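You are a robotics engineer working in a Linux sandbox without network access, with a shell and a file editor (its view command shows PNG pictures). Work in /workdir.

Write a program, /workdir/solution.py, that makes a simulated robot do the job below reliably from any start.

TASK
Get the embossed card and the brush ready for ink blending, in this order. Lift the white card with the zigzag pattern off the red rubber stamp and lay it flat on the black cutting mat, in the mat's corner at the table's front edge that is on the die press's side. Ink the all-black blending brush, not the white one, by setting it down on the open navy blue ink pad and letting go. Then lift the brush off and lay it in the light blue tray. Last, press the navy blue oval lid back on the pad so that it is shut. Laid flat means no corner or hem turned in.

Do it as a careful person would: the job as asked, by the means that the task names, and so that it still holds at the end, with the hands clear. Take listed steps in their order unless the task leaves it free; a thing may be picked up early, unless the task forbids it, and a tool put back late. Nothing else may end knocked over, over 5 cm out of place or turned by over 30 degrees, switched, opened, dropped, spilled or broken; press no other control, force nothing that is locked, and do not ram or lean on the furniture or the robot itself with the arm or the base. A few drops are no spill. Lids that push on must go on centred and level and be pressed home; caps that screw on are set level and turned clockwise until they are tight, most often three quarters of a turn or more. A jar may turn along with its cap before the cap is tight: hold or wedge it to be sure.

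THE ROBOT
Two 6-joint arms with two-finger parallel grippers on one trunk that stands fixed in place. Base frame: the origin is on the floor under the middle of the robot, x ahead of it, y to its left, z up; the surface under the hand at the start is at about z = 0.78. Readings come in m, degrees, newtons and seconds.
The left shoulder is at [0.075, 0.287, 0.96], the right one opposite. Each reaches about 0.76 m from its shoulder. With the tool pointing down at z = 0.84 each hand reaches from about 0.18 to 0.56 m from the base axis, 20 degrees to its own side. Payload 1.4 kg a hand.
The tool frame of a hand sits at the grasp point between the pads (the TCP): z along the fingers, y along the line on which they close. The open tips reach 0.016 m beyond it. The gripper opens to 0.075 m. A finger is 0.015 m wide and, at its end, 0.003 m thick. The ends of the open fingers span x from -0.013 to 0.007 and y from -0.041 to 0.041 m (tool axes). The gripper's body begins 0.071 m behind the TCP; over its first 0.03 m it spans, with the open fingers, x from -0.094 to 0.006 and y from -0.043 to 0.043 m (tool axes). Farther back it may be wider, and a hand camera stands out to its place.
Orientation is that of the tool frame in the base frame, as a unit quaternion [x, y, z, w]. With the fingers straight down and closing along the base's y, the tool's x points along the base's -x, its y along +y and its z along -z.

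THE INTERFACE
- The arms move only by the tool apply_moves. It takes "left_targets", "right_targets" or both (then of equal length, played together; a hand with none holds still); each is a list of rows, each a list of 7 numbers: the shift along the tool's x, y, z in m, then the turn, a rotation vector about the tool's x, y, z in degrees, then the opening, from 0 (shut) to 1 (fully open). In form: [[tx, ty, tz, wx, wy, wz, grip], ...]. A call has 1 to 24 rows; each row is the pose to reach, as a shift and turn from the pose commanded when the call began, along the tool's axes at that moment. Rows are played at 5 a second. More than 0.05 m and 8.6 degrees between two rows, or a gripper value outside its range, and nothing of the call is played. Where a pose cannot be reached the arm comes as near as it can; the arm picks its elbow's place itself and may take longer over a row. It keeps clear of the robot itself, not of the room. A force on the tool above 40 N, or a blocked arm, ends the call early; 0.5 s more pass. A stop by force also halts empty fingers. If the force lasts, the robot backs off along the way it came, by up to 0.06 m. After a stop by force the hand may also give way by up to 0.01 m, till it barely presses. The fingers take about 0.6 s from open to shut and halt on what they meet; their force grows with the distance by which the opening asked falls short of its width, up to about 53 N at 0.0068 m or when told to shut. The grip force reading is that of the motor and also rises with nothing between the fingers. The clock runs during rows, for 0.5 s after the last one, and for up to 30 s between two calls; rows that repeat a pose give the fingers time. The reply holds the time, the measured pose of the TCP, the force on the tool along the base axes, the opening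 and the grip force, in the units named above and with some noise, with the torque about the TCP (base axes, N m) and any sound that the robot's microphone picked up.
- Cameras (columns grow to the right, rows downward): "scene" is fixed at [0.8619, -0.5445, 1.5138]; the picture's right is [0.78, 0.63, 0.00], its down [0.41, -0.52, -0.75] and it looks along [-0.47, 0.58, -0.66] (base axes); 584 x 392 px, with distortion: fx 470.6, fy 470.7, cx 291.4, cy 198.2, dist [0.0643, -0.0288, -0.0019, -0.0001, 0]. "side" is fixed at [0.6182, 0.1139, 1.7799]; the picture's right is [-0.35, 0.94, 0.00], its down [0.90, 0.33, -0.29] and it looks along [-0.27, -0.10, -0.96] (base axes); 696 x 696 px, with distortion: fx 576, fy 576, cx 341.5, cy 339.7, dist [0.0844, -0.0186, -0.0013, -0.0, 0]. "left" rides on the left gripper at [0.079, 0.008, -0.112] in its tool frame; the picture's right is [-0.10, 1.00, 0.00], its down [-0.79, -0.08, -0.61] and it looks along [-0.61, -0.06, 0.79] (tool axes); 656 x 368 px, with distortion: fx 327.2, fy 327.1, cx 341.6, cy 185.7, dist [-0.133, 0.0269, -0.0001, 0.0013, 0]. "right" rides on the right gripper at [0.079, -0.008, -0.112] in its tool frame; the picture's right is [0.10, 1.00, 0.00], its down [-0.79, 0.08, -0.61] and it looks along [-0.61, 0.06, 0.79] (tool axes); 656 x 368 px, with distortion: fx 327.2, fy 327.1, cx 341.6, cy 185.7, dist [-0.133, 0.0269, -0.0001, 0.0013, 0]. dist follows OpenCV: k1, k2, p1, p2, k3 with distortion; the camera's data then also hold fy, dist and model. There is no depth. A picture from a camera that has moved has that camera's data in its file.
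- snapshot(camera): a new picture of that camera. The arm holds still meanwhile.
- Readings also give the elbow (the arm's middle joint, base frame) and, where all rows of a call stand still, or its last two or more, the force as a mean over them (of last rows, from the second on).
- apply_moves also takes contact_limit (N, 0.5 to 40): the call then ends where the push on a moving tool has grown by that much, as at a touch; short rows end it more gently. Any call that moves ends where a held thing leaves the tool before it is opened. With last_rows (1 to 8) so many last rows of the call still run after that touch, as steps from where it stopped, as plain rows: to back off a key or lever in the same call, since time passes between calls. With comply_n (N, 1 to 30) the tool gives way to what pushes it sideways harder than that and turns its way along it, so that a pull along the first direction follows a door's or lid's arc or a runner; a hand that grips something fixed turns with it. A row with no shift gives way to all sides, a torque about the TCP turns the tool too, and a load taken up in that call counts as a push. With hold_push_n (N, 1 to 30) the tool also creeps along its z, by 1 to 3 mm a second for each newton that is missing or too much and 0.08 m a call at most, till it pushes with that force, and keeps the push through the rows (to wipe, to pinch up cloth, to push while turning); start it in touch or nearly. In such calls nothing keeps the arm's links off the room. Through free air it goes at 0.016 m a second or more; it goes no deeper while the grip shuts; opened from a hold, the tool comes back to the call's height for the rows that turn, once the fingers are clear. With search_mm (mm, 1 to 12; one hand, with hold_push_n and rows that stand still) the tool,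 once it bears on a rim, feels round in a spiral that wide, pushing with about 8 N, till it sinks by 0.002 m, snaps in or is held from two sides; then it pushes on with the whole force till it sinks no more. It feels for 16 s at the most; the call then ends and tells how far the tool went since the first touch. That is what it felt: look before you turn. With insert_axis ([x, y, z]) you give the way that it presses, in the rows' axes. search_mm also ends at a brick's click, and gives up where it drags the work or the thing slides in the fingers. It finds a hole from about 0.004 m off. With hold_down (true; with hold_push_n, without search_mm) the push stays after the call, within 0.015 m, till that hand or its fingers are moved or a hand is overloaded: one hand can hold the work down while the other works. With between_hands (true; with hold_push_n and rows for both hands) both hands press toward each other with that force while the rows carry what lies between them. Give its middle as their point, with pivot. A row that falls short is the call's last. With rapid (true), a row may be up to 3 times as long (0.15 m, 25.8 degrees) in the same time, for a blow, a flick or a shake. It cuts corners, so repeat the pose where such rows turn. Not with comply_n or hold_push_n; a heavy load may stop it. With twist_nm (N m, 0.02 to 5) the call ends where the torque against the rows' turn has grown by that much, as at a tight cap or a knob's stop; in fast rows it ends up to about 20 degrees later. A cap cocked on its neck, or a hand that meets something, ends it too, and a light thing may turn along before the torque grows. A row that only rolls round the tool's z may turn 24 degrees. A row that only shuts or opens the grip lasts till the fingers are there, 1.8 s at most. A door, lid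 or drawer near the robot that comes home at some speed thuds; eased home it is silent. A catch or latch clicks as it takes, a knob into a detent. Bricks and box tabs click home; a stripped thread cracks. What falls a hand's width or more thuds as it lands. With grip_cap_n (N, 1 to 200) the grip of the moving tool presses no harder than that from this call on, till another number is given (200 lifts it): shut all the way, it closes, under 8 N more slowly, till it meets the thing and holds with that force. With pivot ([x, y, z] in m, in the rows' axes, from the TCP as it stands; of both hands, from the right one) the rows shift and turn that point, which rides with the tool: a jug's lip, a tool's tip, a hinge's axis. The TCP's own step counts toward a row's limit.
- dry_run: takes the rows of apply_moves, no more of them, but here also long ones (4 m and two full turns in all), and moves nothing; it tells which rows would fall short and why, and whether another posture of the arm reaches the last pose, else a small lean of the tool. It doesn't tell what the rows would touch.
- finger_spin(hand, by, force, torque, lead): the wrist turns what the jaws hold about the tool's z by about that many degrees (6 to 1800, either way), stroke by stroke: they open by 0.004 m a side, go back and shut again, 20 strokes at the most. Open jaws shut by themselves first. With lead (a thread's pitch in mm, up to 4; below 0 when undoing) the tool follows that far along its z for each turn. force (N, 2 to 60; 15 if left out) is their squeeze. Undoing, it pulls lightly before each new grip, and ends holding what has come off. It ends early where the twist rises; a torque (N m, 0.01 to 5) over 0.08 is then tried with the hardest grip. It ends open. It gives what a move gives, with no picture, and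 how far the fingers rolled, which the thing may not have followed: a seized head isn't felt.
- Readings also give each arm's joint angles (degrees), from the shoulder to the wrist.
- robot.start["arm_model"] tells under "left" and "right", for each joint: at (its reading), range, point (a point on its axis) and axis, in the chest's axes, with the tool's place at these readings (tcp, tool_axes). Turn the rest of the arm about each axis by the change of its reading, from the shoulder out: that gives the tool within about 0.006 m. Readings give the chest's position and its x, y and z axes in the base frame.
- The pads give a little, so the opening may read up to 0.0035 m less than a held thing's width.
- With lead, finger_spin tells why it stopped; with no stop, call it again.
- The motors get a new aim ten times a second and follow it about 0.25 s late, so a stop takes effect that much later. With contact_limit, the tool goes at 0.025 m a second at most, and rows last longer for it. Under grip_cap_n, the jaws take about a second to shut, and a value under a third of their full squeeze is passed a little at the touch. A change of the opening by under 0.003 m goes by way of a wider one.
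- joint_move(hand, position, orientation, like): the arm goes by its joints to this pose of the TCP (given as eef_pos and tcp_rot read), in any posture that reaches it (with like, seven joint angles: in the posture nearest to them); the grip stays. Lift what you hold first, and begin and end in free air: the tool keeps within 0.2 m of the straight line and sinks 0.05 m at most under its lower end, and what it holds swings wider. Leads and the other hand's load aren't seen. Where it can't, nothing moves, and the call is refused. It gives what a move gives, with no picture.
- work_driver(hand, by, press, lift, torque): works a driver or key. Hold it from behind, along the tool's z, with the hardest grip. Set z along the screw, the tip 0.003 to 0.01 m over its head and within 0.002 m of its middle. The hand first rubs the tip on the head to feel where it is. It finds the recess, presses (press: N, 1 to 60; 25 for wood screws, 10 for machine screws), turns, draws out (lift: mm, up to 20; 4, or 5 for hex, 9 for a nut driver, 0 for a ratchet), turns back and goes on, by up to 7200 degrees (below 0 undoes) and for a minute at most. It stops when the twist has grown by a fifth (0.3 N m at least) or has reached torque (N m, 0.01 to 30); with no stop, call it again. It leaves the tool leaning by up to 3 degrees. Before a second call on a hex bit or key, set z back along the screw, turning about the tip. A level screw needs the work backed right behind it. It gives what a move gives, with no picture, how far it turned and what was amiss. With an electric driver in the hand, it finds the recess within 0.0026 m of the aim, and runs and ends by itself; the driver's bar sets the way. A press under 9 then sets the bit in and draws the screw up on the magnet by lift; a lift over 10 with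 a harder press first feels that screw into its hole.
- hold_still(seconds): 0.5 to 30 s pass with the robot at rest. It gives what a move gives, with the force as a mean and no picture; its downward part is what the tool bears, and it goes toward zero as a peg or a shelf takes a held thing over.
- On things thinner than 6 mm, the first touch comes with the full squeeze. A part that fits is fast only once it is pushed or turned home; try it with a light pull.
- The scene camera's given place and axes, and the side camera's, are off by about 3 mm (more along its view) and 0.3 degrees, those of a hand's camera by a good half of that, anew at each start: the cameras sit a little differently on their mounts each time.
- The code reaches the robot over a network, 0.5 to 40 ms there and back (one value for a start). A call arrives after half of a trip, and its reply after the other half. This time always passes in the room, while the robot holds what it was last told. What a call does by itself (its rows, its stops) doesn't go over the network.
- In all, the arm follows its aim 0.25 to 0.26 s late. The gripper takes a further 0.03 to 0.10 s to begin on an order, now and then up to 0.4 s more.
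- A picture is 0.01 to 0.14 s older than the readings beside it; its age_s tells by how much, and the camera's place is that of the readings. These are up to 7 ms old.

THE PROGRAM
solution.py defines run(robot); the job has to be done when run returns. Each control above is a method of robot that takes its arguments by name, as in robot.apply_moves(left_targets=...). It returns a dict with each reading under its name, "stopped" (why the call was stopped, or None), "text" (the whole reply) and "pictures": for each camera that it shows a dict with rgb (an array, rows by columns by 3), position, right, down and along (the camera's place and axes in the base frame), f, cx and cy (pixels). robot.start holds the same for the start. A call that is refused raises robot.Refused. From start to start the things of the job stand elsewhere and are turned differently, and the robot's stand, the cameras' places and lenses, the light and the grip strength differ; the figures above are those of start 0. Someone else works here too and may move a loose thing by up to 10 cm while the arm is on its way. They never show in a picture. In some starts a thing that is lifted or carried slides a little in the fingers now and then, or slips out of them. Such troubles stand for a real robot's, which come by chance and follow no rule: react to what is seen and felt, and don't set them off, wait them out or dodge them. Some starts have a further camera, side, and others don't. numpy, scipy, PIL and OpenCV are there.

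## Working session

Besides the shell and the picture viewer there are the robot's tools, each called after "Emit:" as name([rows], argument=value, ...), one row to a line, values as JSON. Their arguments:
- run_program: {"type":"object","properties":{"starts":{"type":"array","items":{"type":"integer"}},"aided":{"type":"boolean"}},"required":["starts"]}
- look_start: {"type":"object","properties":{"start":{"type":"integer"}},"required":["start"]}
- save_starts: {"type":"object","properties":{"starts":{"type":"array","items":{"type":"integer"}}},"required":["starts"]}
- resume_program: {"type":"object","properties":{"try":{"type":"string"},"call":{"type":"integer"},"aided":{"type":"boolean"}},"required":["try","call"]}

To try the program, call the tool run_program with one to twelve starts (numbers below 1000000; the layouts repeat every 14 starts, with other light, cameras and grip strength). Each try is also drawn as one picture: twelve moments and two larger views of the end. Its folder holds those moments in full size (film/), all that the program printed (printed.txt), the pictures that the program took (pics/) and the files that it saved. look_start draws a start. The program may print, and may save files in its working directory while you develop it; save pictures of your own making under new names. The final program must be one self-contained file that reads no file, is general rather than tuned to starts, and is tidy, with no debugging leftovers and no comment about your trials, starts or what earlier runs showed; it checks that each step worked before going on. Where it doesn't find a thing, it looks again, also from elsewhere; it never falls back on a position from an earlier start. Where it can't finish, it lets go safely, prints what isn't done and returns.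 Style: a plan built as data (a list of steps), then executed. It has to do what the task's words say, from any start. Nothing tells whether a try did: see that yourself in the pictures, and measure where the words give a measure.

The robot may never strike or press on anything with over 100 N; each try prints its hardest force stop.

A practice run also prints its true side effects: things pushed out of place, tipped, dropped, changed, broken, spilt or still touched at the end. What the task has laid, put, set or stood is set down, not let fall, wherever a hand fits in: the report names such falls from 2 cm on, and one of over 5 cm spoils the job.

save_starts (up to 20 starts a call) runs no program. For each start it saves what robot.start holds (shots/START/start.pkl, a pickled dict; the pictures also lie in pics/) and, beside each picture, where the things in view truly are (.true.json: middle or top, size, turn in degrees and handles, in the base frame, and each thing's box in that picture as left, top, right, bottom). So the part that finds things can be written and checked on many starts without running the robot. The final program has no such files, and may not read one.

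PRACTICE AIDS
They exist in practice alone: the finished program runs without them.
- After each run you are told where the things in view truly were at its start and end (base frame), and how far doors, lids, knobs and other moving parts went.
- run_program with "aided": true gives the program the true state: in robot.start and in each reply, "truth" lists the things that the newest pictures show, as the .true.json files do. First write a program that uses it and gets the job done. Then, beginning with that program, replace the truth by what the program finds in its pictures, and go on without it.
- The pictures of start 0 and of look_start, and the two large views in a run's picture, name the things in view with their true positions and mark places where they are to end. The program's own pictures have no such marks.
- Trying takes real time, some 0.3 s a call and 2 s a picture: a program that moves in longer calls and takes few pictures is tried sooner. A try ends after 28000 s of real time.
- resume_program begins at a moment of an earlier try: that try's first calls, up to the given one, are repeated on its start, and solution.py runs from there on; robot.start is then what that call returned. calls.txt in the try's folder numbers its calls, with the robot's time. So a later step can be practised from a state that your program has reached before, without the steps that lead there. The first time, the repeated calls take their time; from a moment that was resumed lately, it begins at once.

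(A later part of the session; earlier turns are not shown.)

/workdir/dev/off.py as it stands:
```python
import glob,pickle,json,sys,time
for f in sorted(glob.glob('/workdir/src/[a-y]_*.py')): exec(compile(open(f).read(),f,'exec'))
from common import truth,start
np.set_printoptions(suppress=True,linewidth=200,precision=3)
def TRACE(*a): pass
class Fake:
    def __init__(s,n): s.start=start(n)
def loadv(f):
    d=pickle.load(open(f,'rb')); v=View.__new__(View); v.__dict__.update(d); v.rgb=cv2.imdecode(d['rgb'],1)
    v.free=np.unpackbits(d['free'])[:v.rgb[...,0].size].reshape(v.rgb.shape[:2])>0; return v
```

Emit:
run_program(starts=[28,29,30,31,32,34,35,36,37,38,39,40], aided=true)

```text
start 28: the program ran to its end; ended at 295 s after 229 calls; force stops 0; side effects: none; picture: runs/022_start28/film.png
truly, at the start (base frame, m): zigzag card middle [0.742, 0.069, 0.789], its own corners [[0.654, 0.069, 0.789], [0.72, -0.016, 0.788], [0.831, 0.07, 0.789], [0.764, 0.155, 0.789]], 100% lying open; near left corner of the cutting mat top [0.555, 0.105, 0.782], turned -90.0 degrees; blending brush middle [0.287, 0.129, 0.792], turned 76.0 degrees; ink pad middle [0.389, -0.036, 0.787], turned -116.0 degrees; powder tray top [0.257, -0.319, 0.783], turned -98.0 degrees; ink pad lid middle [0.26, -0.1, 0.786], turned -90.0 degrees; heat tool switch middle [0.517, -0.178, 0.838], slid to 0.0 (shut 0.0, open 0.01); powder tray middle [0.257, -0.319, 0.791], turned -98.0 degrees; heat tool middle [0.546, -0.122, 0.808], turned 62.0 degrees; heat tool stand middle [0.543, -0.129, 0.793], turned to -0.0 degrees (shut 0.0, open 80.0); clear press plate middle [0.485, 0.318, 0.781], turned -88.0 degrees; opal powder jar middle [0.675, -0.218, 0.799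], turned -152.0 degrees; graph paper middle [0.702, -0.128, 0.783], its own corners [[0.63, 0.024, 0.783], [0.574, -0.237, 0.783], [0.774, -0.28, 0.783], [0.83, -0.019, 0.783]], 100% lying open; cutting mat middle [0.706, -0.102, 0.781], turned -90.0 degrees; card offcut middle [0.54, 0.448, 0.78], its own corners [[0.491, 0.448, 0.78], [0.497, 0.425, 0.78], [0.589, 0.448, 0.78], [0.583, 0.471, 0.78]], 100% lying open
truly, at the end (base frame, m): zigzag card middle [0.558, 0.109, 0.783], its own corners [[0.503, 0.039, 0.783], [0.611, 0.038, 0.783], [0.612, 0.178, 0.783], [0.504, 0.179, 0.783]], 100% lying open; near left corner of the cutting mat top [0.556, 0.105, 0.782], turned -90.0 degrees; blending brush middle [0.255, -0.316, 0.796], turned 109.0 degrees; ink pad middle [0.391, -0.037, 0.787], turned -115.0 degrees; powder tray top [0.257, -0.319, 0.783], turned -98.0 degrees; powder tray middle [0.257, -0.319, 0.791], turned -98.0 degrees; heatproof tile middle [0.508, -0.505, 0.783], turned -90.0 degrees; clear press plate middle [0.485, 0.318, 0.781], turned -88.0 degrees; card offcut middle [0.54, 0.448, 0.78], its own corners [[0.491, 0.448, 0.78], [0.497, 0.425, 0.78], [0.589, 0.448, 0.78], [0.583, 0.471, 0.78]], 100% lying open; heat tool cord middle [0.495, -0.691, 0.785]
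truly, parts that move: heat tool switch slides from 0 (shut) to 10 (open) mm: 0 at the start, 0 to 0 on the way, 0 at the end; heat tool stand turns from 0 (shut) to 80 (open) degrees: -0 at the start, -0 to -0 on the way, -0 at the end; die press crank turns from 0 (shut) to 1432 (open) degrees: 0 at the start, 0 to 0 on the way, 0 at the end; press bed slides from 0 (shut) to 270 (open) mm: 0 at the start, 0 to 0 on the way, 0 at the end
All done.

start 29: the program ran to its end; ended at 287 s after 228 calls; force stops 0; side effects: none; picture: runs/022_start29/film.png
truly, at the start (base frame, m): zigzag card middle [0.742, 0.069, 0.789], its own corners [[0.654, 0.069, 0.789], [0.72, -0.016, 0.788], [0.831, 0.07, 0.789], [0.764, 0.155, 0.789]], 100% lying open; near left corner of the cutting mat top [0.555, 0.105, 0.782], turned -90.0 degrees; blending brush middle [0.245, 0.132, 0.792], turned -43.0 degrees; ink pad middle [0.401, -0.035, 0.787], turned 96.0 degrees; powder tray top [0.332, -0.323, 0.783], turned -167.0 degrees; ink pad lid middle [0.26, -0.1, 0.786], turned -90.0 degrees; heat tool switch middle [0.517, -0.178, 0.838], slid to 0.0 (shut 0.0, open 0.01); powder tray middle [0.332, -0.323, 0.791], turned -167.0 degrees; heat tool middle [0.546, -0.122, 0.808], turned 62.0 degrees; heat tool stand middle [0.543, -0.129, 0.793], turned to -0.0 degrees (shut 0.0, open 80.0); clear press plate middle [0.485, 0.318, 0.781], turned -88.0 degrees; opal powder jar middle [0.675, -0.218, 0.799], turned -152.0 degrees; card offcut middle [0.54, 0.448, 0.78], its own corners [[0.491, 0.448, 0.78], [0.497, 0.425, 0.78], [0.589, 0.448, 0.78], [0.583, 0.471, 0.78]], 100% lying open; graph paper middle [0.702, -0.128, 0.783], its own corners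 [[0.63, 0.024, 0.783], [0.574, -0.237, 0.783], [0.774, -0.28, 0.783], [0.83, -0.019, 0.783]], 100% lying open
truly, at the end (base frame, m): zigzag card middle [0.558, 0.109, 0.783], its own corners [[0.501, 0.041, 0.784], [0.609, 0.037, 0.784], [0.614, 0.177, 0.783], [0.506, 0.181, 0.783]], 100% lying open; near left corner of the cutting mat top [0.555, 0.105, 0.782], turned -90.0 degrees; blending brush middle [0.332, -0.323, 0.796], turned -141.0 degrees; ink pad middle [0.403, -0.035, 0.787], turned 95.0 degrees; powder tray top [0.332, -0.324, 0.783], turned -167.0 degrees; powder tray middle [0.332, -0.324, 0.791], turned -167.0 degrees; heatproof tile middle [0.508, -0.505, 0.783], turned -90.0 degrees; clear press plate middle [0.485, 0.318, 0.781], turned -88.0 degrees; card offcut middle [0.54, 0.448, 0.78], its own corners [[0.491, 0.448, 0.78], [0.497, 0.425, 0.78], [0.589, 0.448, 0.78], [0.583, 0.471, 0.78]], 100% lying open; heat tool cord middle [0.495, -0.691, 0.785]
truly, parts that move: heat tool switch slides from 0 (shut) to 10 (open) mm: 0 at the start, 0 to 0 on the way, 0 at the end; heat tool stand turns from 0 (shut) to 80 (open) degrees: -0 at the start, -0 to -0 on the way, -0 at the end; press bed slides from 0 (shut) to 270 (open) mm: 0 at the start, 0 to 0 on the way, 0 at the end; die press crank turns from 0 (shut) to 1432 (open) degrees: 0 at the start, 0 to 0 on the way, 0 at the end
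All done.

start 30: the program ran to its end; ended at 316 s after 234 calls; force stops 0; side effects: none; picture: runs/022_start30/film.png
truly, at the start (base frame, m): zigzag card middle [0.742, 0.169, 0.789], its own corners [[0.654, 0.169, 0.789], [0.72, 0.084, 0.788], [0.831, 0.17, 0.789], [0.764, 0.255, 0.789]], 100% lying open; near left corner of the cutting mat top [0.555, 0.205, 0.782], turned -90.0 degrees; blending brush middle [0.294, 0.164, 0.792], turned -35.0 degrees; ink pad middle [0.386, 0.015, 0.787], turned -161.0 degrees; powder tray top [0.272, -0.265, 0.783], turned -99.0 degrees; ink pad lid middle [0.26, 0.0, 0.786], turned -90.0 degrees; heat tool switch middle [0.517, -0.078, 0.838], slid to 0.0 (shut 0.0, open 0.01); powder tray middle [0.272, -0.265, 0.791], turned -99.0 degrees; heat tool middle [0.546, -0.022, 0.808], turned 62.0 degrees; heat tool stand middle [0.543, -0.029, 0.793], turned to -0.0 degrees (shut 0.0, open 80.0); clear press plate middle [0.485, 0.418, 0.781], turned -88.0 degrees
truly, at the end (base frame, m): zigzag card middle [0.559, 0.21, 0.783], its own corners [[0.51, 0.137, 0.784], [0.618, 0.143, 0.783], [0.609, 0.283, 0.783], [0.501, 0.276, 0.783]], 100% lying open; near left corner of the cutting mat top [0.556, 0.205, 0.782], turned -90.0 degrees; blending brush middle [0.27, -0.266, 0.796], turned 109.0 degrees; ink pad middle [0.387, 0.013, 0.787], turned -161.0 degrees; powder tray top [0.272, -0.265, 0.783], turned -99.0 degrees; powder tray middle [0.272, -0.265, 0.791], turned -99.0 degrees; clear press plate middle [0.485, 0.418, 0.781], turned -88.0 degrees; heatproof tile middle [0.508, -0.405, 0.783], turned -90.0 degrees; heat tool cord middle [0.496, -0.591, 0.785]; card offcut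 middle [0.54, 0.548, 0.78], its own corners [[0.491, 0.548, 0.78], [0.497, 0.525, 0.78], [0.589, 0.548, 0.78], [0.583, 0.571, 0.78]], 100% lying open
truly, parts that move: heat tool switch slides from 0 (shut) to 10 (open) mm: 0 at the start, 0 to 0 on the way, 0 at the end; heat tool stand turns from 0 (shut) to 80 (open) degrees: -0 at the start, -0 to -0 on the way, -0 at the end
All done.

start 31: the program ran to its end; ended at 281 s after 236 calls; force stops 0; side effects: none; picture: runs/022_start31/film.png
truly, at the start (base frame, m): zigzag card middle [0.742, 0.069, 0.789], its own corners [[0.654, 0.069, 0.789], [0.72, -0.016, 0.788], [0.831, 0.07, 0.789], [0.764, 0.155, 0.789]], 100% lying open; near left corner of the cutting mat top [0.555, 0.105, 0.782], turned -90.0 degrees; blending brush middle [0.289, 0.082, 0.792], turned 49.0 degrees; ink pad middle [0.385, -0.067, 0.787], turned -98.0 degrees; powder tray top [0.29, -0.309, 0.783], turned 79.0 degrees; ink pad lid middle [0.26, -0.1, 0.786], turned -90.0 degrees; powder tray middle [0.29, -0.309, 0.791], turned 79.0 degrees; heat tool switch middle [0.517, -0.178, 0.838], slid to 0.0 (shut 0.0, open 0.01); heat tool middle [0.546, -0.122, 0.808], turned 62.0 degrees; heat tool stand middle [0.543, -0.129, 0.793], turned to -0.0 degrees (shut 0.0, open 80.0); clear press plate middle [0.485, 0.318, 0.781], turned -88.0 degrees
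truly, at the end (base frame, m): zigzag card middle [0.56, 0.108, 0.783], its own corners [[0.507, 0.038, 0.783], [0.615, 0.038, 0.783], [0.614, 0.178, 0.783], [0.506, 0.178, 0.783]], 100% lying open; near left corner of the cutting mat top [0.556, 0.105, 0.782], turned -90.0 degrees; blending brush middle [0.287, -0.304, 0.796], turned 106.0 degrees; ink pad middle [0.384, -0.066, 0.787], turned -100.0 degrees; powder tray top [0.29, -0.309, 0.783], turned 79.0 degrees; powder tray middle [0.29, -0.309, 0.791], turned 79.0 degrees; heatproof tile middle [0.508, -0.505, 0.783], turned -90.0 degrees; clear press plate middle [0.485, 0.318, 0.781], turned -88.0 degrees; card offcut middle [0.54, 0.448, 0.78], its own corners [[0.491, 0.448, 0.78], [0.497, 0.425, 0.78], [0.589, 0.448, 0.78], [0.583, 0.471, 0.78]], 100% lying open; heat tool cord middle [0.495, -0.691, 0.785]
truly, parts that move: heat tool switch slides from 0 (shut) to 10 (open) mm: 0 at the start, 0 to 0 on the way, 0 at the end; heat tool stand turns from 0 (shut) to 80 (open) degrees: -0 at the start, -0 to -0 on the way, -0 at the end; press bed slides from 0 (shut) to 270 (open) mm: 0 at the start, 0 to 0 on the way, 0 at the end; die press crank turns from 0 (shut) to 1432 (open) degrees: 0 at the start, 0 to 0 on the way, 0 at the end
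All done.

start 32: the program ran to its end; ended at 304 s after 245 calls; force stops 0; side effects: none; picture: runs/022_start32/film.png
truly, at the start (base frame, m): zigzag card middle [0.742, 0.069, 0.789], its own corners [[0.654, 0.069, 0.789], [0.72, -0.016, 0.788], [0.831, 0.07, 0.789], [0.764, 0.155, 0.789]], 100% lying open; near left corner of the cutting mat top [0.555, 0.105, 0.782], turned -90.0 degrees; blending brush middle [0.377, 0.118, 0.792], turned -15.0 degrees; ink pad middle [0.379, -0.069, 0.787], turned -16.0 degrees; powder tray top [0.302, -0.375, 0.783], turned 159.0 degrees; ink pad lid middle [0.26, -0.1, 0.786], turned -90.0 degrees; heat tool switch middle [0.517, -0.178, 0.838], slid to 0.0 (shut 0.0, open 0.01); heat tool middle [0.546, -0.122, 0.808], turned 62.0 degrees; powder tray middle [0.302, -0.375, 0.791], turned 159.0 degrees; heat tool stand middle [0.543, -0.129, 0.793], turned to -0.0 degrees (shut 0.0, open 80.0); clear press plate middle [0.485, 0.318, 0.781], turned -88.0 degrees; opal powder jar middle [0.675, -0.218, 0.799], turned -152.0 degrees
truly, at the end (base frame, m): zigzag card middle [0.559, 0.11, 0.783], its own corners [[0.504, 0.041, 0.783], [0.612, 0.039, 0.783], [0.614, 0.179, 0.783], [0.506, 0.181, 0.783]], 100% lying open; near left corner of the cutting mat top [0.556, 0.105, 0.782], turned -90.0 degrees; blending brush middle [0.3, -0.375, 0.796], turned -176.0 degrees; ink pad middle [0.379, -0.073, 0.787], turned -17.0 degrees; powder tray top [0.302, -0.375, 0.783], turned 159.0 degrees; powder tray middle [0.302, -0.375, 0.791], turned 159.0 degrees; heatproof tile middle [0.508, -0.505, 0.783], turned -90.0 degrees; clear press plate middle [0.485, 0.318, 0.781], turned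 -88.0 degrees; card offcut middle [0.54, 0.448, 0.78], its own corners [[0.491, 0.448, 0.78], [0.497, 0.425, 0.78], [0.589, 0.448, 0.78], [0.583, 0.471, 0.78]], 100% lying open; heat tool cord middle [0.495, -0.691, 0.785]
truly, parts that move: heat tool switch slides from 0 (shut) to 10 (open) mm: 0 at the start, 0 to 0 on the way, 0 at the end; heat tool stand turns from 0 (shut) to 80 (open) degrees: -0 at the start, -0 to -0 on the way, -0 at the end; press bed slides from 0 (shut) to 270 (open) mm: 0 at the start, 0 to 0 on the way, 0 at the end; die press crank turns from 0 (shut) to 1432 (open) degrees: 0 at the start, 0 to 0 on the way, 0 at the end
All done.

start 34: the program ran to its end; ended at 255 s after 209 calls; force stops 0; side effects: none; picture: runs/022_start34/film.png
truly, at the start (base frame, m): zigzag card middle [0.742, 0.069, 0.789], its own corners [[0.654, 0.069, 0.789], [0.72, -0.016, 0.788], [0.831, 0.07, 0.789], [0.764, 0.155, 0.789]], 100% lying open; near left corner of the cutting mat top [0.555, 0.105, 0.782], turned -90.0 degrees; blending brush middle [0.256, 0.149, 0.792], turned 39.0 degrees; ink pad middle [0.37, -0.126, 0.787], turned -96.0 degrees; powder tray top [0.298, -0.382, 0.783], turned 11.0 degrees; ink pad lid middle [0.26, -0.1, 0.786], turned -90.0 degrees; heat tool switch middle [0.517, -0.178, 0.838], slid to 0.0 (shut 0.0, open 0.01); powder tray middle [0.298, -0.382, 0.791], turned 11.0 degrees; heat tool middle [0.546, -0.122, 0.808], turned 62.0 degrees; clear press plate middle [0.485, 0.318, 0.781], turned -88.0 degrees; heat tool stand middle [0.543, -0.129, 0.793], turned to -0.0 degrees (shut 0.0, open 80.0); card offcut middle [0.54, 0.448, 0.78], its own corners [[0.491, 0.448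, 0.78], [0.497, 0.425, 0.78], [0.589, 0.448, 0.78], [0.583, 0.471, 0.78]], 100% lying open; opal powder jar middle [0.675, -0.218, 0.799], turned -152.0 degrees
truly, at the end (base frame, m): zigzag card middle [0.561, 0.108, 0.783], its own corners [[0.506, 0.039, 0.783], [0.614, 0.037, 0.783], [0.616, 0.177, 0.783], [0.508, 0.179, 0.783]], 100% lying open; near left corner of the cutting mat top [0.556, 0.105, 0.782], turned -90.0 degrees; blending brush middle [0.297, -0.381, 0.796], turned 38.0 degrees; ink pad middle [0.371, -0.127, 0.787], turned -96.0 degrees; powder tray top [0.298, -0.382, 0.783], turned 11.0 degrees; powder tray middle [0.298, -0.382, 0.791], turned 11.0 degrees; heatproof tile middle [0.508, -0.505, 0.783], turned -90.0 degrees; clear press plate middle [0.485, 0.318, 0.781], turned -88.0 degrees; card offcut middle [0.54, 0.448, 0.78], its own corners [[0.491, 0.448, 0.78], [0.497, 0.425, 0.78], [0.589, 0.448, 0.78], [0.583, 0.471, 0.78]], 100% lying open; ink pad lid middle [0.371, -0.127, 0.792], turned -95.0 degrees; heat tool cord middle [0.495, -0.691, 0.785]
truly, parts that move: heat tool switch slides from 0 (shut) to 10 (open) mm: 0 at the start, 0 to 0 on the way, 0 at the end; heat tool stand turns from 0 (shut) to 80 (open) degrees: -0 at the start, -0 to -0 on the way, -0 at the end; die press crank turns from 0 (shut) to 1432 (open) degrees: 0 at the start, 0 to 0 on the way, 0 at the end; press bed slides from 0 (shut) to 270 (open) mm: 0 at the start, 0 to 0 on the way, 0 at the end
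All done.

start 35: the program ran to its end; ended at 292 s after 225 calls; force stops 0; side effects: none; picture: runs/022_start35/film.png
truly, at the start (base frame, m): zigzag card middle [0.742, 0.069, 0.789], its own corners [[0.654, 0.069, 0.789], [0.72, -0.016, 0.788], [0.831, 0.07, 0.789], [0.764, 0.155, 0.789]], 100% lying open; near left corner of the cutting mat top [0.555, 0.105, 0.782], turned -90.0 degrees; blending brush middle [0.337, 0.12, 0.792], turned 169.0 degrees; ink pad middle [0.381, -0.006, 0.787], turned -3.0 degrees; powder tray top [0.301, -0.413, 0.783], turned -23.0 degrees; ink pad lid middle [0.26, -0.1, 0.786], turned -90.0 degrees; heat tool switch middle [0.517, -0.178, 0.838], slid to 0.0 (shut 0.0, open 0.01); heat tool middle [0.546, -0.122, 0.808], turned 62.0 degrees; heat tool stand middle [0.543, -0.129, 0.793], turned to -0.0 degrees (shut 0.0, open 80.0); powder tray middle [0.301, -0.413, 0.791], turned -23.0 degrees; clear press plate middle [0.485, 0.318, 0.781], turned -88.0 degrees; opal powder jar middle [0.675, -0.218, 0.799], turned -152.0 degrees
truly, at the end (base frame, m): zigzag card middle [0.558, 0.11, 0.783], its own corners [[0.508, 0.038, 0.783], [0.616, 0.043, 0.783], [0.609, 0.183, 0.783], [0.501, 0.177, 0.783]], 100% lying open; near left corner of the cutting mat top [0.556, 0.104, 0.782], turned -90.0 degrees; blending brush middle [0.301, -0.412, 0.796], turned 5.0 degrees; ink pad middle [0.381, -0.007, 0.787], turned -3.0 degrees; powder tray top [0.301, -0.413, 0.783], turned -23.0 degrees; powder tray middle [0.301, -0.413, 0.791], turned -23.0 degrees; heatproof tile middle [0.508, -0.505, 0.783], turned -90.0 degrees; clear press plate middle [0.485, 0.318, 0.781], turned -88.0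 degrees; card offcut middle [0.54, 0.448, 0.78], its own corners [[0.491, 0.448, 0.78], [0.497, 0.425, 0.78], [0.589, 0.448, 0.78], [0.583, 0.471, 0.78]], 100% lying open; heat tool cord middle [0.495, -0.691, 0.785]
truly, parts that move: heat tool switch slides from 0 (shut) to 10 (open) mm: 0 at the start, 0 to 0 on the way, 0 at the end; heat tool stand turns from 0 (shut) to 80 (open) degrees: -0 at the start, -0 to -0 on the way, -0 at the end; die press crank turns from 0 (shut) to 1432 (open) degrees: 0 at the start, 0 to 0 on the way, 0 at the end; press bed slides from 0 (shut) to 270 (open) mm: 0 at the start, 0 to 0 on the way, 0 at the end
All done.

start 36: the program ran to its end; ended at 247 s after 192 calls; force stops 0; side effects: none; picture: runs/022_start36/film.png
truly, at the start (base frame, m): zigzag card middle [0.792, 0.319, 0.789], its own corners [[0.704, 0.319, 0.789], [0.77, 0.234, 0.788], [0.881, 0.32, 0.789], [0.814, 0.405, 0.789]], 100% lying open; near left corner of the cutting mat top [0.605, 0.355, 0.782], turned -90.0 degrees; blending brush middle [0.421, 0.429, 0.792], turned -178.0 degrees; ink pad middle [0.457, 0.223, 0.787], turned -87.0 degrees; powder tray top [0.348, -0.106, 0.783], turned 60.0 degrees; heatproof tile middle [0.558, -0.255, 0.783], turned -90.0 degrees; powder tray middle [0.348, -0.106, 0.791], turned 60.0 degrees; heat tool cord middle [0.546, -0.441, 0.785]; ink pad lid middle [0.31, 0.15, 0.786], turned -90.0 degrees; blending brush middle [0.679, -0.298, 0.792], turned -94.0 degrees; card offcut middle [0.725, -0.45, 0.78], its own corners [[0.686, -0.42, 0.78], [0.677, -0.442, 0.78], [0.764, -0.48, 0.78], [0.773, -0.458, 0.78]], 100% lying open; heat tool switch middle [0.567, 0.072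, 0.838], slid to 0.0 (shut 0.0, open 0.01); heat tool middle [0.596, 0.128, 0.808], turned 62.0 degrees; heat tool stand middle [0.593, 0.121, 0.793], turned to -0.0 degrees (shut 0.0, open 80.0); clear press plate middle [0.535, 0.568, 0.781], turned -88.0 degrees
truly, at the end (base frame, m): zigzag card middle [0.605, 0.361, 0.783], its own corners [[0.557, 0.287, 0.783], [0.664, 0.295, 0.783], [0.654, 0.435, 0.783], [0.546, 0.426, 0.783]], 100% lying open; near left corner of the cutting mat top [0.606, 0.355, 0.782], turned -90.0 degrees; blending brush middle [0.351, -0.118, 0.797], turned 31.0 degrees; ink pad middle [0.457, 0.224, 0.787], turned -88.0 degrees; powder tray top [0.348, -0.106, 0.783], turned 60.0 degrees; ink pad lid middle [0.31, 0.15, 0.786], turned -90.0 degrees; heat tool cord middle [0.546, -0.441, 0.785]; clear press plate middle [0.535, 0.568, 0.781], turned -88.0 degrees; powder tray middle [0.348, -0.106, 0.791], turned 60.0 degrees
truly, parts that move: heat tool switch slides from 0 (shut) to 10 (open) mm: 0 at the start, 0 to 0 on the way, 0 at the end; heat tool stand turns from 0 (shut) to 80 (open) degrees: -0 at the start, -0 to -0 on the way, -0 at the end
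Trying to lay the brush in the tray: the black brush is not where it was seen before
Trying to lay the brush in the tray: the black brush is not where it was seen before
Trying to lay the brush in the tray: no arm can take the black brush to its place
Trying to lay the brush in the tray: no arm can take the black brush to its place
Trying to lay the brush in the tray: no arm can take the black brush to its place
Trying to lay the brush in the tray: no arm can take the black brush to its place
Trying to lay the brush in the tray: no arm can take the black brush to its place
Trying to lay the brush in the tray: no arm can take the black brush to its place
Not done: lay the brush in the tray; press the lid on the ink pad; see that the card still lies in the corner

start 37: the program ran to its end; ended at 330 s after 251 calls; force stops 0; side effects: none; picture: runs/022_start37/film.png
truly, at the start (base frame, m): zigzag card middle [0.742, 0.069, 0.789], its own corners [[0.654, 0.069, 0.789], [0.72, -0.016, 0.788], [0.831, 0.07, 0.789], [0.764, 0.155, 0.789]], 100% lying open; near left corner of the cutting mat top [0.555, 0.105, 0.782], turned -90.0 degrees; blending brush middle [0.388, 0.194, 0.792], turned -177.0 degrees; ink pad middle [0.368, -0.088, 0.787], turned -162.0 degrees; powder tray top [0.314, -0.334, 0.783], turned 59.0 degrees; ink pad lid middle [0.26, -0.1, 0.786], turned -90.0 degrees; heat tool switch middle [0.517, -0.178, 0.838], slid to 0.0 (shut 0.0, open 0.01); heat tool middle [0.546, -0.122, 0.808], turned 62.0 degrees; heat tool stand middle [0.543, -0.129, 0.793], turned to -0.0 degrees (shut 0.0, open 80.0); powder tray middle [0.314, -0.334, 0.791], turned 59.0 degrees; clear press plate middle [0.485, 0.318, 0.781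], turned -88.0 degrees; opal powder jar middle [0.675, -0.218, 0.799], turned -152.0 degrees; card offcut middle [0.54, 0.448, 0.78], its own corners [[0.491, 0.448, 0.78], [0.497, 0.425, 0.78], [0.589, 0.448, 0.78], [0.583, 0.471, 0.78]], 100% lying open; graph paper middle [0.702, -0.128, 0.783], its own corners [[0.63, 0.024, 0.783], [0.574, -0.237, 0.783], [0.774, -0.28, 0.783], [0.83, -0.019, 0.783]], 100% lying open; cutting mat middle [0.706, -0.102, 0.781], turned -90.0 degrees
truly, at the end (base frame, m): zigzag card middle [0.561, 0.109, 0.783], its own corners [[0.508, 0.038, 0.784], [0.616, 0.04, 0.784], [0.614, 0.18, 0.783], [0.506, 0.178, 0.783]], 100% lying open; near left corner of the cutting mat top [0.556, 0.105, 0.782], turned -90.0 degrees; blending brush middle [0.309, -0.332, 0.796], turned 86.0 degrees; ink pad middle [0.368, -0.088, 0.787], turned -162.0 degrees; powder tray top [0.314, -0.334, 0.783], turned 59.0 degrees; powder tray middle [0.314, -0.334, 0.791], turned 59.0 degrees; heatproof tile middle [0.508, -0.505, 0.783], turned -90.0 degrees; clear press plate middle [0.485, 0.318, 0.781], turned -88.0 degrees; card offcut middle [0.54, 0.448, 0.78], its own corners [[0.491, 0.448, 0.78], [0.497, 0.425, 0.78], [0.589, 0.448, 0.78], [0.583, 0.471, 0.78]], 100% lying open; heat tool cord middle [0.495, -0.691, 0.785]
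truly, parts that move: heat tool switch slides from 0 (shut) to 10 (open) mm: 0 at the start, 0 to 0 on the way, 0 at the end; heat tool stand turns from 0 (shut) to 80 (open) degrees: -0 at the start, -0 to -0 on the way, -0 at the end; press bed slides from 0 (shut) to 270 (open) mm: 0 at the start, 0 to 0 on the way, 0 at the end; die press crank turns from 0 (shut) to 1432 (open) degrees: 0 at the start, 0 to 0 on the way, 0 at the end
Trying to set the black brush down on the ink pad: the black brush is not under the hand
All done.

start 38: the program ran to its end; ended at 246 s after 202 calls; force stops 0; side effects: none; picture: runs/022_start38/film.png
truly, at the start (base frame, m): zigzag card middle [0.547, 0.574, 0.789], its own corners [[0.484, 0.511, 0.789], [0.592, 0.498, 0.788], [0.609, 0.637, 0.789], [0.501, 0.65, 0.789]], 100% lying open; near left corner of the cutting mat top [0.389, 0.467, 0.782], turned -45.0 degrees; blending brush middle [0.279, 0.375, 0.792], turned -63.0 degrees; ink pad middle [0.382, 0.252, 0.787], turned -50.0 degrees; powder tray top [0.507, -0.076, 0.783], turned 71.0 degrees; powder tray middle [0.507, -0.076, 0.791], turned 71.0 degrees; clear press plate middle [0.189, 0.568, 0.781], turned -43.0 degrees; rubber background stamp middle [0.499, 0.6, 0.785], turned -38.0 degrees; heat tool middle [0.543, 0.3, 0.808], turned 107.0 degrees; die storage board middle [0.325, 0.696, 0.781], turned -47.0 degrees; lattice cover die middle [0.327, 0.697, 0.782], turned -49.0 degrees; heat tool stand middle [0.546, 0.293, 0.793], turned to -0.0 degrees (shut 0.0, open 80.0); heat tool switch middle [0.562, 0.24, 0.838], slid to 0.0 (shut 0.0, open 0.01); ink pad lid middle [0.325, 0.113, 0.786], turned -45.0 degrees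; card offcut middle [0.136, 0.699, 0.78], its own corners [[0.101, 0.664, 0.78], [0.122, 0.652, 0.78], [0.171, 0.733, 0.78], [0.15, 0.746, 0.78]], 100% lying open; cutting mat middle [0.642, 0.427, 0.781], turned -45.0 degrees
truly, at the end (base frame, m): zigzag card middle [0.387, 0.471, 0.783], its own corners [[0.404, 0.384, 0.784], [0.476, 0.465, 0.784], [0.371, 0.558, 0.783], [0.299, 0.478, 0.783]], 100% lying open; near left corner of the cutting mat top [0.39, 0.467, 0.782], turned -45.0 degrees; blending brush middle [0.506, -0.079, 0.796], turned 44.0 degrees; ink pad middle [0.383, 0.253, 0.787], turned -49.0 degrees; powder tray top [0.506, -0.075, 0.783], turned 71.0 degrees; clear press plate middle [0.189, 0.568, 0.781], turned -43.0 degrees; card offcut middle [0.136, 0.699, 0.78], its own corners [[0.101, 0.664, 0.78], [0.122, 0.652, 0.78], [0.171, 0.733, 0.78], [0.15, 0.746, 0.78]], 100% lying open; die storage board middle [0.325, 0.696, 0.781], turned -47.0 degrees; lattice cover die middle [0.327, 0.697, 0.782], turned -49.0 degrees; ink pad lid middle [0.383, 0.253, 0.792], turned -48.0 degrees; rubber background stamp middle [0.5, 0.601, 0.785], turned -39.0 degrees; die press crank middle [0.264, 0.853, 0.915], turned to 0.0 degrees (shut 0.0, open 1432.0); heat tool middle [0.544, 0.3, 0.808], turned 107.0 degrees; press bed middle [0.06, 0.866, 0.825], slid to 0.0 (shut 0.0, open 0.27); heat tool stand middle [0.546, 0.293, 0.793], turned to -0.0 degrees (shut 0.0, open 80.0)
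truly, parts that move: heat tool stand turns from 0 (shut) to 80 (open) degrees: -0 at the start, -0 to -0 on the way, -0 at the end; heat tool switch slides from 0 (shut) to 10 (open) mm: 0 at the start, 0 to 0 on the way, 0 at the end; die press crank turns from 0 (shut) to 1432 (open) degrees: 0 at the start, 0 to 0 on the way, 0 at the end; press bed slides from 0 (shut) to 270 (open) mm: 0 at the start, 0 to 0 on the way, 0 at the end
All done.

start 39: the program ran to its end; ended at 299 s after 236 calls; force stops 0; side effects: none; picture: runs/022_start39/film.png
truly, at the start (base frame, m): zigzag card middle [0.742, 0.069, 0.789], its own corners [[0.654, 0.069, 0.789], [0.72, -0.016, 0.788], [0.831, 0.07, 0.789], [0.764, 0.155, 0.789]], 100% lying open; near left corner of the cutting mat top [0.555, 0.105, 0.782], turned -90.0 degrees; blending brush middle [0.343, 0.177, 0.792], turned -162.0 degrees; ink pad middle [0.377, -0.055, 0.787], turned 120.0 degrees; powder tray top [0.346, -0.294, 0.783], turned -175.0 degrees; ink pad lid middle [0.26, -0.1, 0.786], turned -90.0 degrees; heat tool switch middle [0.517, -0.178, 0.838], slid to 0.0 (shut 0.0, open 0.01); powder tray middle [0.346, -0.294, 0.791], turned -175.0 degrees; heat tool middle [0.546, -0.122, 0.808], turned 62.0 degrees; heat tool stand middle [0.543, -0.129, 0.793], turned to -0.0 degrees (shut 0.0, open 80.0); clear press plate middle [0.485, 0.318, 0.781], turned -88.0 degrees; opal powder jar middle [0.675, -0.218, 0.799], turned -152.0 degrees; graph paper middle [0.702, -0.128, 0.783], its own corners [[0.63, 0.024, 0.783], [0.574, -0.237, 0.783], [0.774, -0.28, 0.783], [0.83, -0.019, 0.783]], 100% lying open
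truly, at the end (base frame, m): zigzag card middle [0.56, 0.109, 0.783], its own corners [[0.509, 0.037, 0.783], [0.617, 0.041, 0.783], [0.611, 0.181, 0.783], [0.504, 0.177, 0.783]], 100% lying open; near left corner of the cutting mat top [0.556, 0.105, 0.782], turned -90.0 degrees; blending brush middle [0.344, -0.293, 0.796], turned -148.0 degrees; ink pad middle [0.376, -0.056, 0.787], turned 120.0 degrees; powder tray top [0.346, -0.294, 0.783], turned -175.0 degrees; powder tray middle [0.346, -0.294, 0.791], turned -175.0 degrees; heatproof tile middle [0.508, -0.505, 0.783], turned -90.0 degrees; clear press plate middle [0.485, 0.318, 0.781], turned -88.0 degrees; card offcut middle [0.54, 0.448, 0.78], its own corners [[0.491, 0.448, 0.78], [0.497, 0.425, 0.78], [0.589, 0.448, 0.78], [0.583, 0.471, 0.78]], 100% lying open; heat tool cord middle [0.496, -0.691, 0.785]
truly, parts that move: heat tool switch slides from 0 (shut) to 10 (open) mm: 0 at the start, 0 to 0 on the way, 0 at the end; heat tool stand turns from 0 (shut) to 80 (open) degrees: -0 at the start, -0 to -0 on the way, -0 at the end; press bed slides from 0 (shut) to 270 (open) mm: 0 at the start, 0 to 0 on the way, 0 at the end; die press crank turns from 0 (shut) to 1432 (open) degrees: 0 at the start, 0 to 0 on the way, 0 at the end
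All done.

start 40: the program ran to its end; ended at 269 s after 214 calls; force stops 0; side effects: none; picture: runs/022_start40/film.png
truly, at the start (base frame, m): zigzag card middle [0.742, 0.119, 0.789], its own corners [[0.654, 0.119, 0.789], [0.72, 0.034, 0.788], [0.831, 0.12, 0.789], [0.764, 0.205, 0.789]], 100% lying open; near left corner of the cutting mat top [0.555, 0.155, 0.782], turned -90.0 degrees; blending brush middle [0.369, 0.222, 0.792], turned -17.0 degrees; ink pad middle [0.355, 0.01, 0.787], turned 79.0 degrees; powder tray top [0.27, -0.241, 0.783], turned -69.0 degrees; ink pad lid middle [0.26, -0.05, 0.786], turned -90.0 degrees; powder tray middle [0.27, -0.241, 0.791], turned -69.0 degrees; heat tool switch middle [0.517, -0.128, 0.838], slid to 0.0 (shut 0.0, open 0.01); heat tool middle [0.546, -0.072, 0.808], turned 62.0 degrees; heat tool stand middle [0.543, -0.079, 0.793], turned to -0.0 degrees (shut 0.0, open 80.0); clear press plate middle [0.485, 0.368, 0.781], turned -88.0 degrees
truly, at the end (base frame, m): zigzag card middle [0.557, 0.158, 0.783], its own corners [[0.505, 0.087, 0.783], [0.613, 0.089, 0.783], [0.61, 0.229, 0.783], [0.502, 0.227, 0.783]], 100% lying open; near left corner of the cutting mat top [0.556, 0.155, 0.782], turned -90.0 degrees; blending brush middle [0.268, -0.239, 0.796], turned -95.0 degrees; ink pad middle [0.356, 0.01, 0.787], turned 79.0 degrees; powder tray top [0.27, -0.241, 0.783], turned -69.0 degrees; powder tray middle [0.27, -0.241, 0.791], turned -69.0 degrees; clear press plate middle [0.485, 0.368, 0.781], turned -88.0 degrees; heatproof tile middle [0.508, -0.455, 0.783], turned -90.0 degrees; heat tool cord middle [0.495, -0.641, 0.785]; card offcut middle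 [0.54, 0.498, 0.78], its own corners [[0.491, 0.498, 0.78], [0.497, 0.475, 0.78], [0.589, 0.498, 0.78], [0.583, 0.521, 0.78]], 100% lying open
truly, parts that move: heat tool switch slides from 0 (shut) to 10 (open) mm: 0 at the start, 0 to 0 on the way, 0 at the end; heat tool stand turns from 0 (shut) to 80 (open) degrees: -0 at the start, -0 to -0 on the way, -0 at the end; die press crank turns from 0 (shut) to 1432 (open) degrees: 0 at the start, 0 to 0 on the way, 0 at the end; press bed slides from 0 (shut) to 270 (open) mm: 0 at the start, 0 to 0 on the way, 0 at the end
All done.
```

```bash
cd /workdir; sed -n '/STEP lay the/,$p' runs/022_start36/out.txt | grep -v "settle" | sed -E 's/ +/ /g' | cut -c1-140 | head -52
```

```text
[128] STEP lay the brush in the tray 156.7
[128] grasp left 0.5 6.0 [ 0. 0. -1.] 1.0
[130] look left [ 0.366 -0.0612 0.892 ]
[130] fit tray 0.84 0.72 at [ 0.342 -0.106 0.787] 59 ERR [-5.8 0.1 6.5] -0.8 tilt 0/0
[131] REPLY 163.0 ['heard: thud, thud']
[132] look left [0.4561 0.2028 0.8979]
[132] fit black brush 0.0 0.95 at [0.457 0.195 0.789] 92 ERR [ 49.7 -14.3 8. ] -17.0 tilt 9/77
[132] fit black brush 0.51 0.85 at [0.395 0.216 0.779] -71 ERR [-12.3 8. -1.6] -179.7 tilt 0/77
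[134] look left [0.4648 0.2209 0.8913]
[134] fit black brush 0.07 0.99 at [0.474 0.196 0.789] 105 ERR [ 66.7 -13.5 8.1] -4.4 tilt 9/77
[134] fit black brush 0.4 0.81 at [0.591 0.176 0.78 ] 61 ERR [183.5 -31.9 -0.5] -47.5 tilt 0/77
[136] look left [0.4277 0.1766 0.8969]
[136] fit black brush 0.01 0.83 at [0.455 0.196 0.789] 93 ERR [ 48.1 -13.9 8.1] -16.0 tilt 8/77
[136] fit black brush 0.55 1.0 at [0.397 0.203 0.78 ] 117 ERR [-9.9 -5.1 -1.2] 7.9 tilt 0/77
[136] FAILED the black brush is not where it was seen before
[136] STEP lay the brush in the tray 169.4
[139] look left [0.2588 0.5002 0.9787]
[141] look left [0.3369 0.3259 0.9781]
[143] look left [0.3382 0.3022 0.9801]
[145] look left [0.24 0.0886 0.9799]
[147] look left [0.2569 0.1001 0.9799]
[147] fit black brush 0.52 1.0 at [0.59 0.447 0.78 ] -177 ERR [183.3 239.2 -0.8] 74.0 tilt 0/77
[147] fit black brush 0.42 0.93 at [0.521 0.373 0.78 ] -84 ERR [113.8 165.1 -1. ] 166.7 tilt 0/77
[147] fit black brush 0.49 0.82 at [ 0.467 -0.125 0.78 ] -118 ERR [ 60.1 -332.7 -1.1] 133.3 tilt 0/77
[147] fit black brush 0.71 0.76 at [0.394 0.204 0.78 ] 117 ERR [-12.8 -4.3 -1.1] 7.7 tilt 0/77
[147] fit black brush 0.37 1.0 at [ 0.468 -0.123 0.78 ] -111 ERR [ 61.1 -331.4 -1.2] 139.8 tilt 0/77
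[147] grasp left 0.44 6.0 [ 0. 0. -1.] 1.0
[149] look left [ 0.3585 -0.0622 0.8978]
[149] fit tray 0.86 0.72 at [ 0.342 -0.106 0.786] 59 ERR [-6.2 0.3 5.8] -0.8 tilt 0/0
[151] look left [0.3791 0.2305 0.8915]
[151] fit black brush 0.53 1.0 at [0.397 0.206 0.78 ] 116 ERR [-10.1 -2.1 -1. ] 7.2 tilt 0/77
[151] fit black brush 0.55 0.94 at [0.395 0.211 0.78 ] 115 ERR [-11.8 3.1 -0.9] 5.9 tilt 0/77
[156] look left [0.3894 0.2169 0.8228]
[156] fit black brush 0.52 0.95 at [0.398 0.205 0.779] 116 ERR [-8.6 -2.8 -1.6] 6.5 tilt 0/77
[156] fit black brush 0.4 0.9 at [0.398 0.208 0.78 ] 114 ERR [-8.9 0.3 -0.8] 4.9 tilt 0/77
[167] width 0.006
[172] look left [ 0.3101 -0.0292 0.8439]
[172] in hand 0.25 at [ 0.298 -0.032 0.818] 24 ERR [-13.4 6.8 0.7] -7.5 tilt 0/83 change [-1. -4.2 0.2 -0.1 0.4 8.5]
[172] fit tray 0.85 0.36 at [ 0.34 -0.114 0.781] 59 ERR [-8.3 -8. 1. ] -0.6 tilt 0/0
[176] look left [ 0.3485 -0.1069 0.8184]
[176] in hand 0.3 at [ 0.338 -0.108 0.794] 24 ERR [-11.9 6.9 5.2] -7.0 tilt 1/82 change [ 1.8 -4.4 -1.8 -0.2 1.2 8.4]
[176] fit tray 0.95 0.54 at [ 0.342 -0.107 0.787] 59 ERR [-6. -0.8 7.5] -0.8 tilt 0/0
[179] look left [ 0.3484 -0.1088 0.8143]
[179] set at [ 0.34 -0.114 0.784] 32 ERR [-10.3 3. -1. ] 1.4 tilt 0/83 at [ 0.34 -0.114 0.781] 59 ERR [-8.3 -8. 1. ] -0.6 tilt 0/0
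[185] look left [ 0.3506 -0.0747 0.8886]
[185] fit black brush 0.45 1.0 at [ 0.342 -0.116 0.784] 36 ERR [-9.1 2.2 -1.3] 5.0 tilt 0/77
[185] fit black brush 0.44 1.0 at [ 0.342 -0.116 0.784] 36 ERR [-8.8 2.5 -1.4] 5.2 tilt 0/77
[188] look left [ 0.2913 -0.1142 0.8915]
[188] fit black brush 0.26 1.0 at [ 0.344 -0.116 0.783] 31 ERR [-6.5 1.6 -2. ] 0.2 tilt 0/77
[188] fit black brush 0.63 1.0 at [ 0.341 -0.115 0.783] 40 ERR [-10.2 2.7 -2. ] 8.9 tilt 0/77
[188] FAILED the black brush is not where it was seen before
[188] STEP lay the brush in the tray 239.1
```

```bash
cd /workdir/dev; python vs.py 022_start36 3 430 128 132 136 156 185 188; cat t15.py | head -20 | cut -c1-200; sed -n '129,133p' ../runs/022_start36/calls.txt
```

```text
from vs import *
NAME={BRUSH:'blending brush',PAD:'ink pad',LID:'ink pad lid',TRAY:'powder tray',CARD:'zigzag card'}
def tp(v,th):
    t=v.truth[NAME[th]]
    T=flat(*t['centre'],t['yaw']*DEG)
    if th is BRUSH: T=T@pose(rot([0,-t['tilt']*DEG*(t['tilt']>4),0]))
    return T@shift(z=-t['size'][2]/2+0.001*(th is BRUSH))
def V(k):
    r,n=k.split(':'); return loadv(glob.glob(f'/workdir/runs/{r.replace("_","_start")}/v{int(n):03d}*')[0])
def overlay(v,th,T,zoom=2,size=(300,368)):
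    im=cv2.resize(v.rgb,None,fx=zoom,fy=zoom,interpolation=cv2.INTER_CUBIC)
    im=(255*(im/255.)**0.7).astype(np.uint8)
    p,n=outline(v.project,th,T); U=v.project(apply(T,p))
    for u in U: cv2.circle(im,tuple(np.round((u+0.5)*zoom-0.5).astype(int).tolist()),1,(255,0,0),-1)
    for u in edges(v,th,T,4)[2]: cv2.circle(im,tuple(np.round((u+0.5)*zoom-0.5).astype(int).tolist()),1,(0,255,0),-1)
    c=int(np.clip(np.median(U[:,0])-size[0]/2,0,v.rgb.shape[1]-size[0]))
    return im[:,c*zoom:(c+size[0])*zoom]
if __name__=='__main__':
    ims=[];names=[]
    for k in sys.argv[1:]:
129 160.0 s apply_moves
130 160.0 s snapshot
131 163.0 s apply_moves
132 163.0 s snapshot
133 164.5 s apply_moves
```

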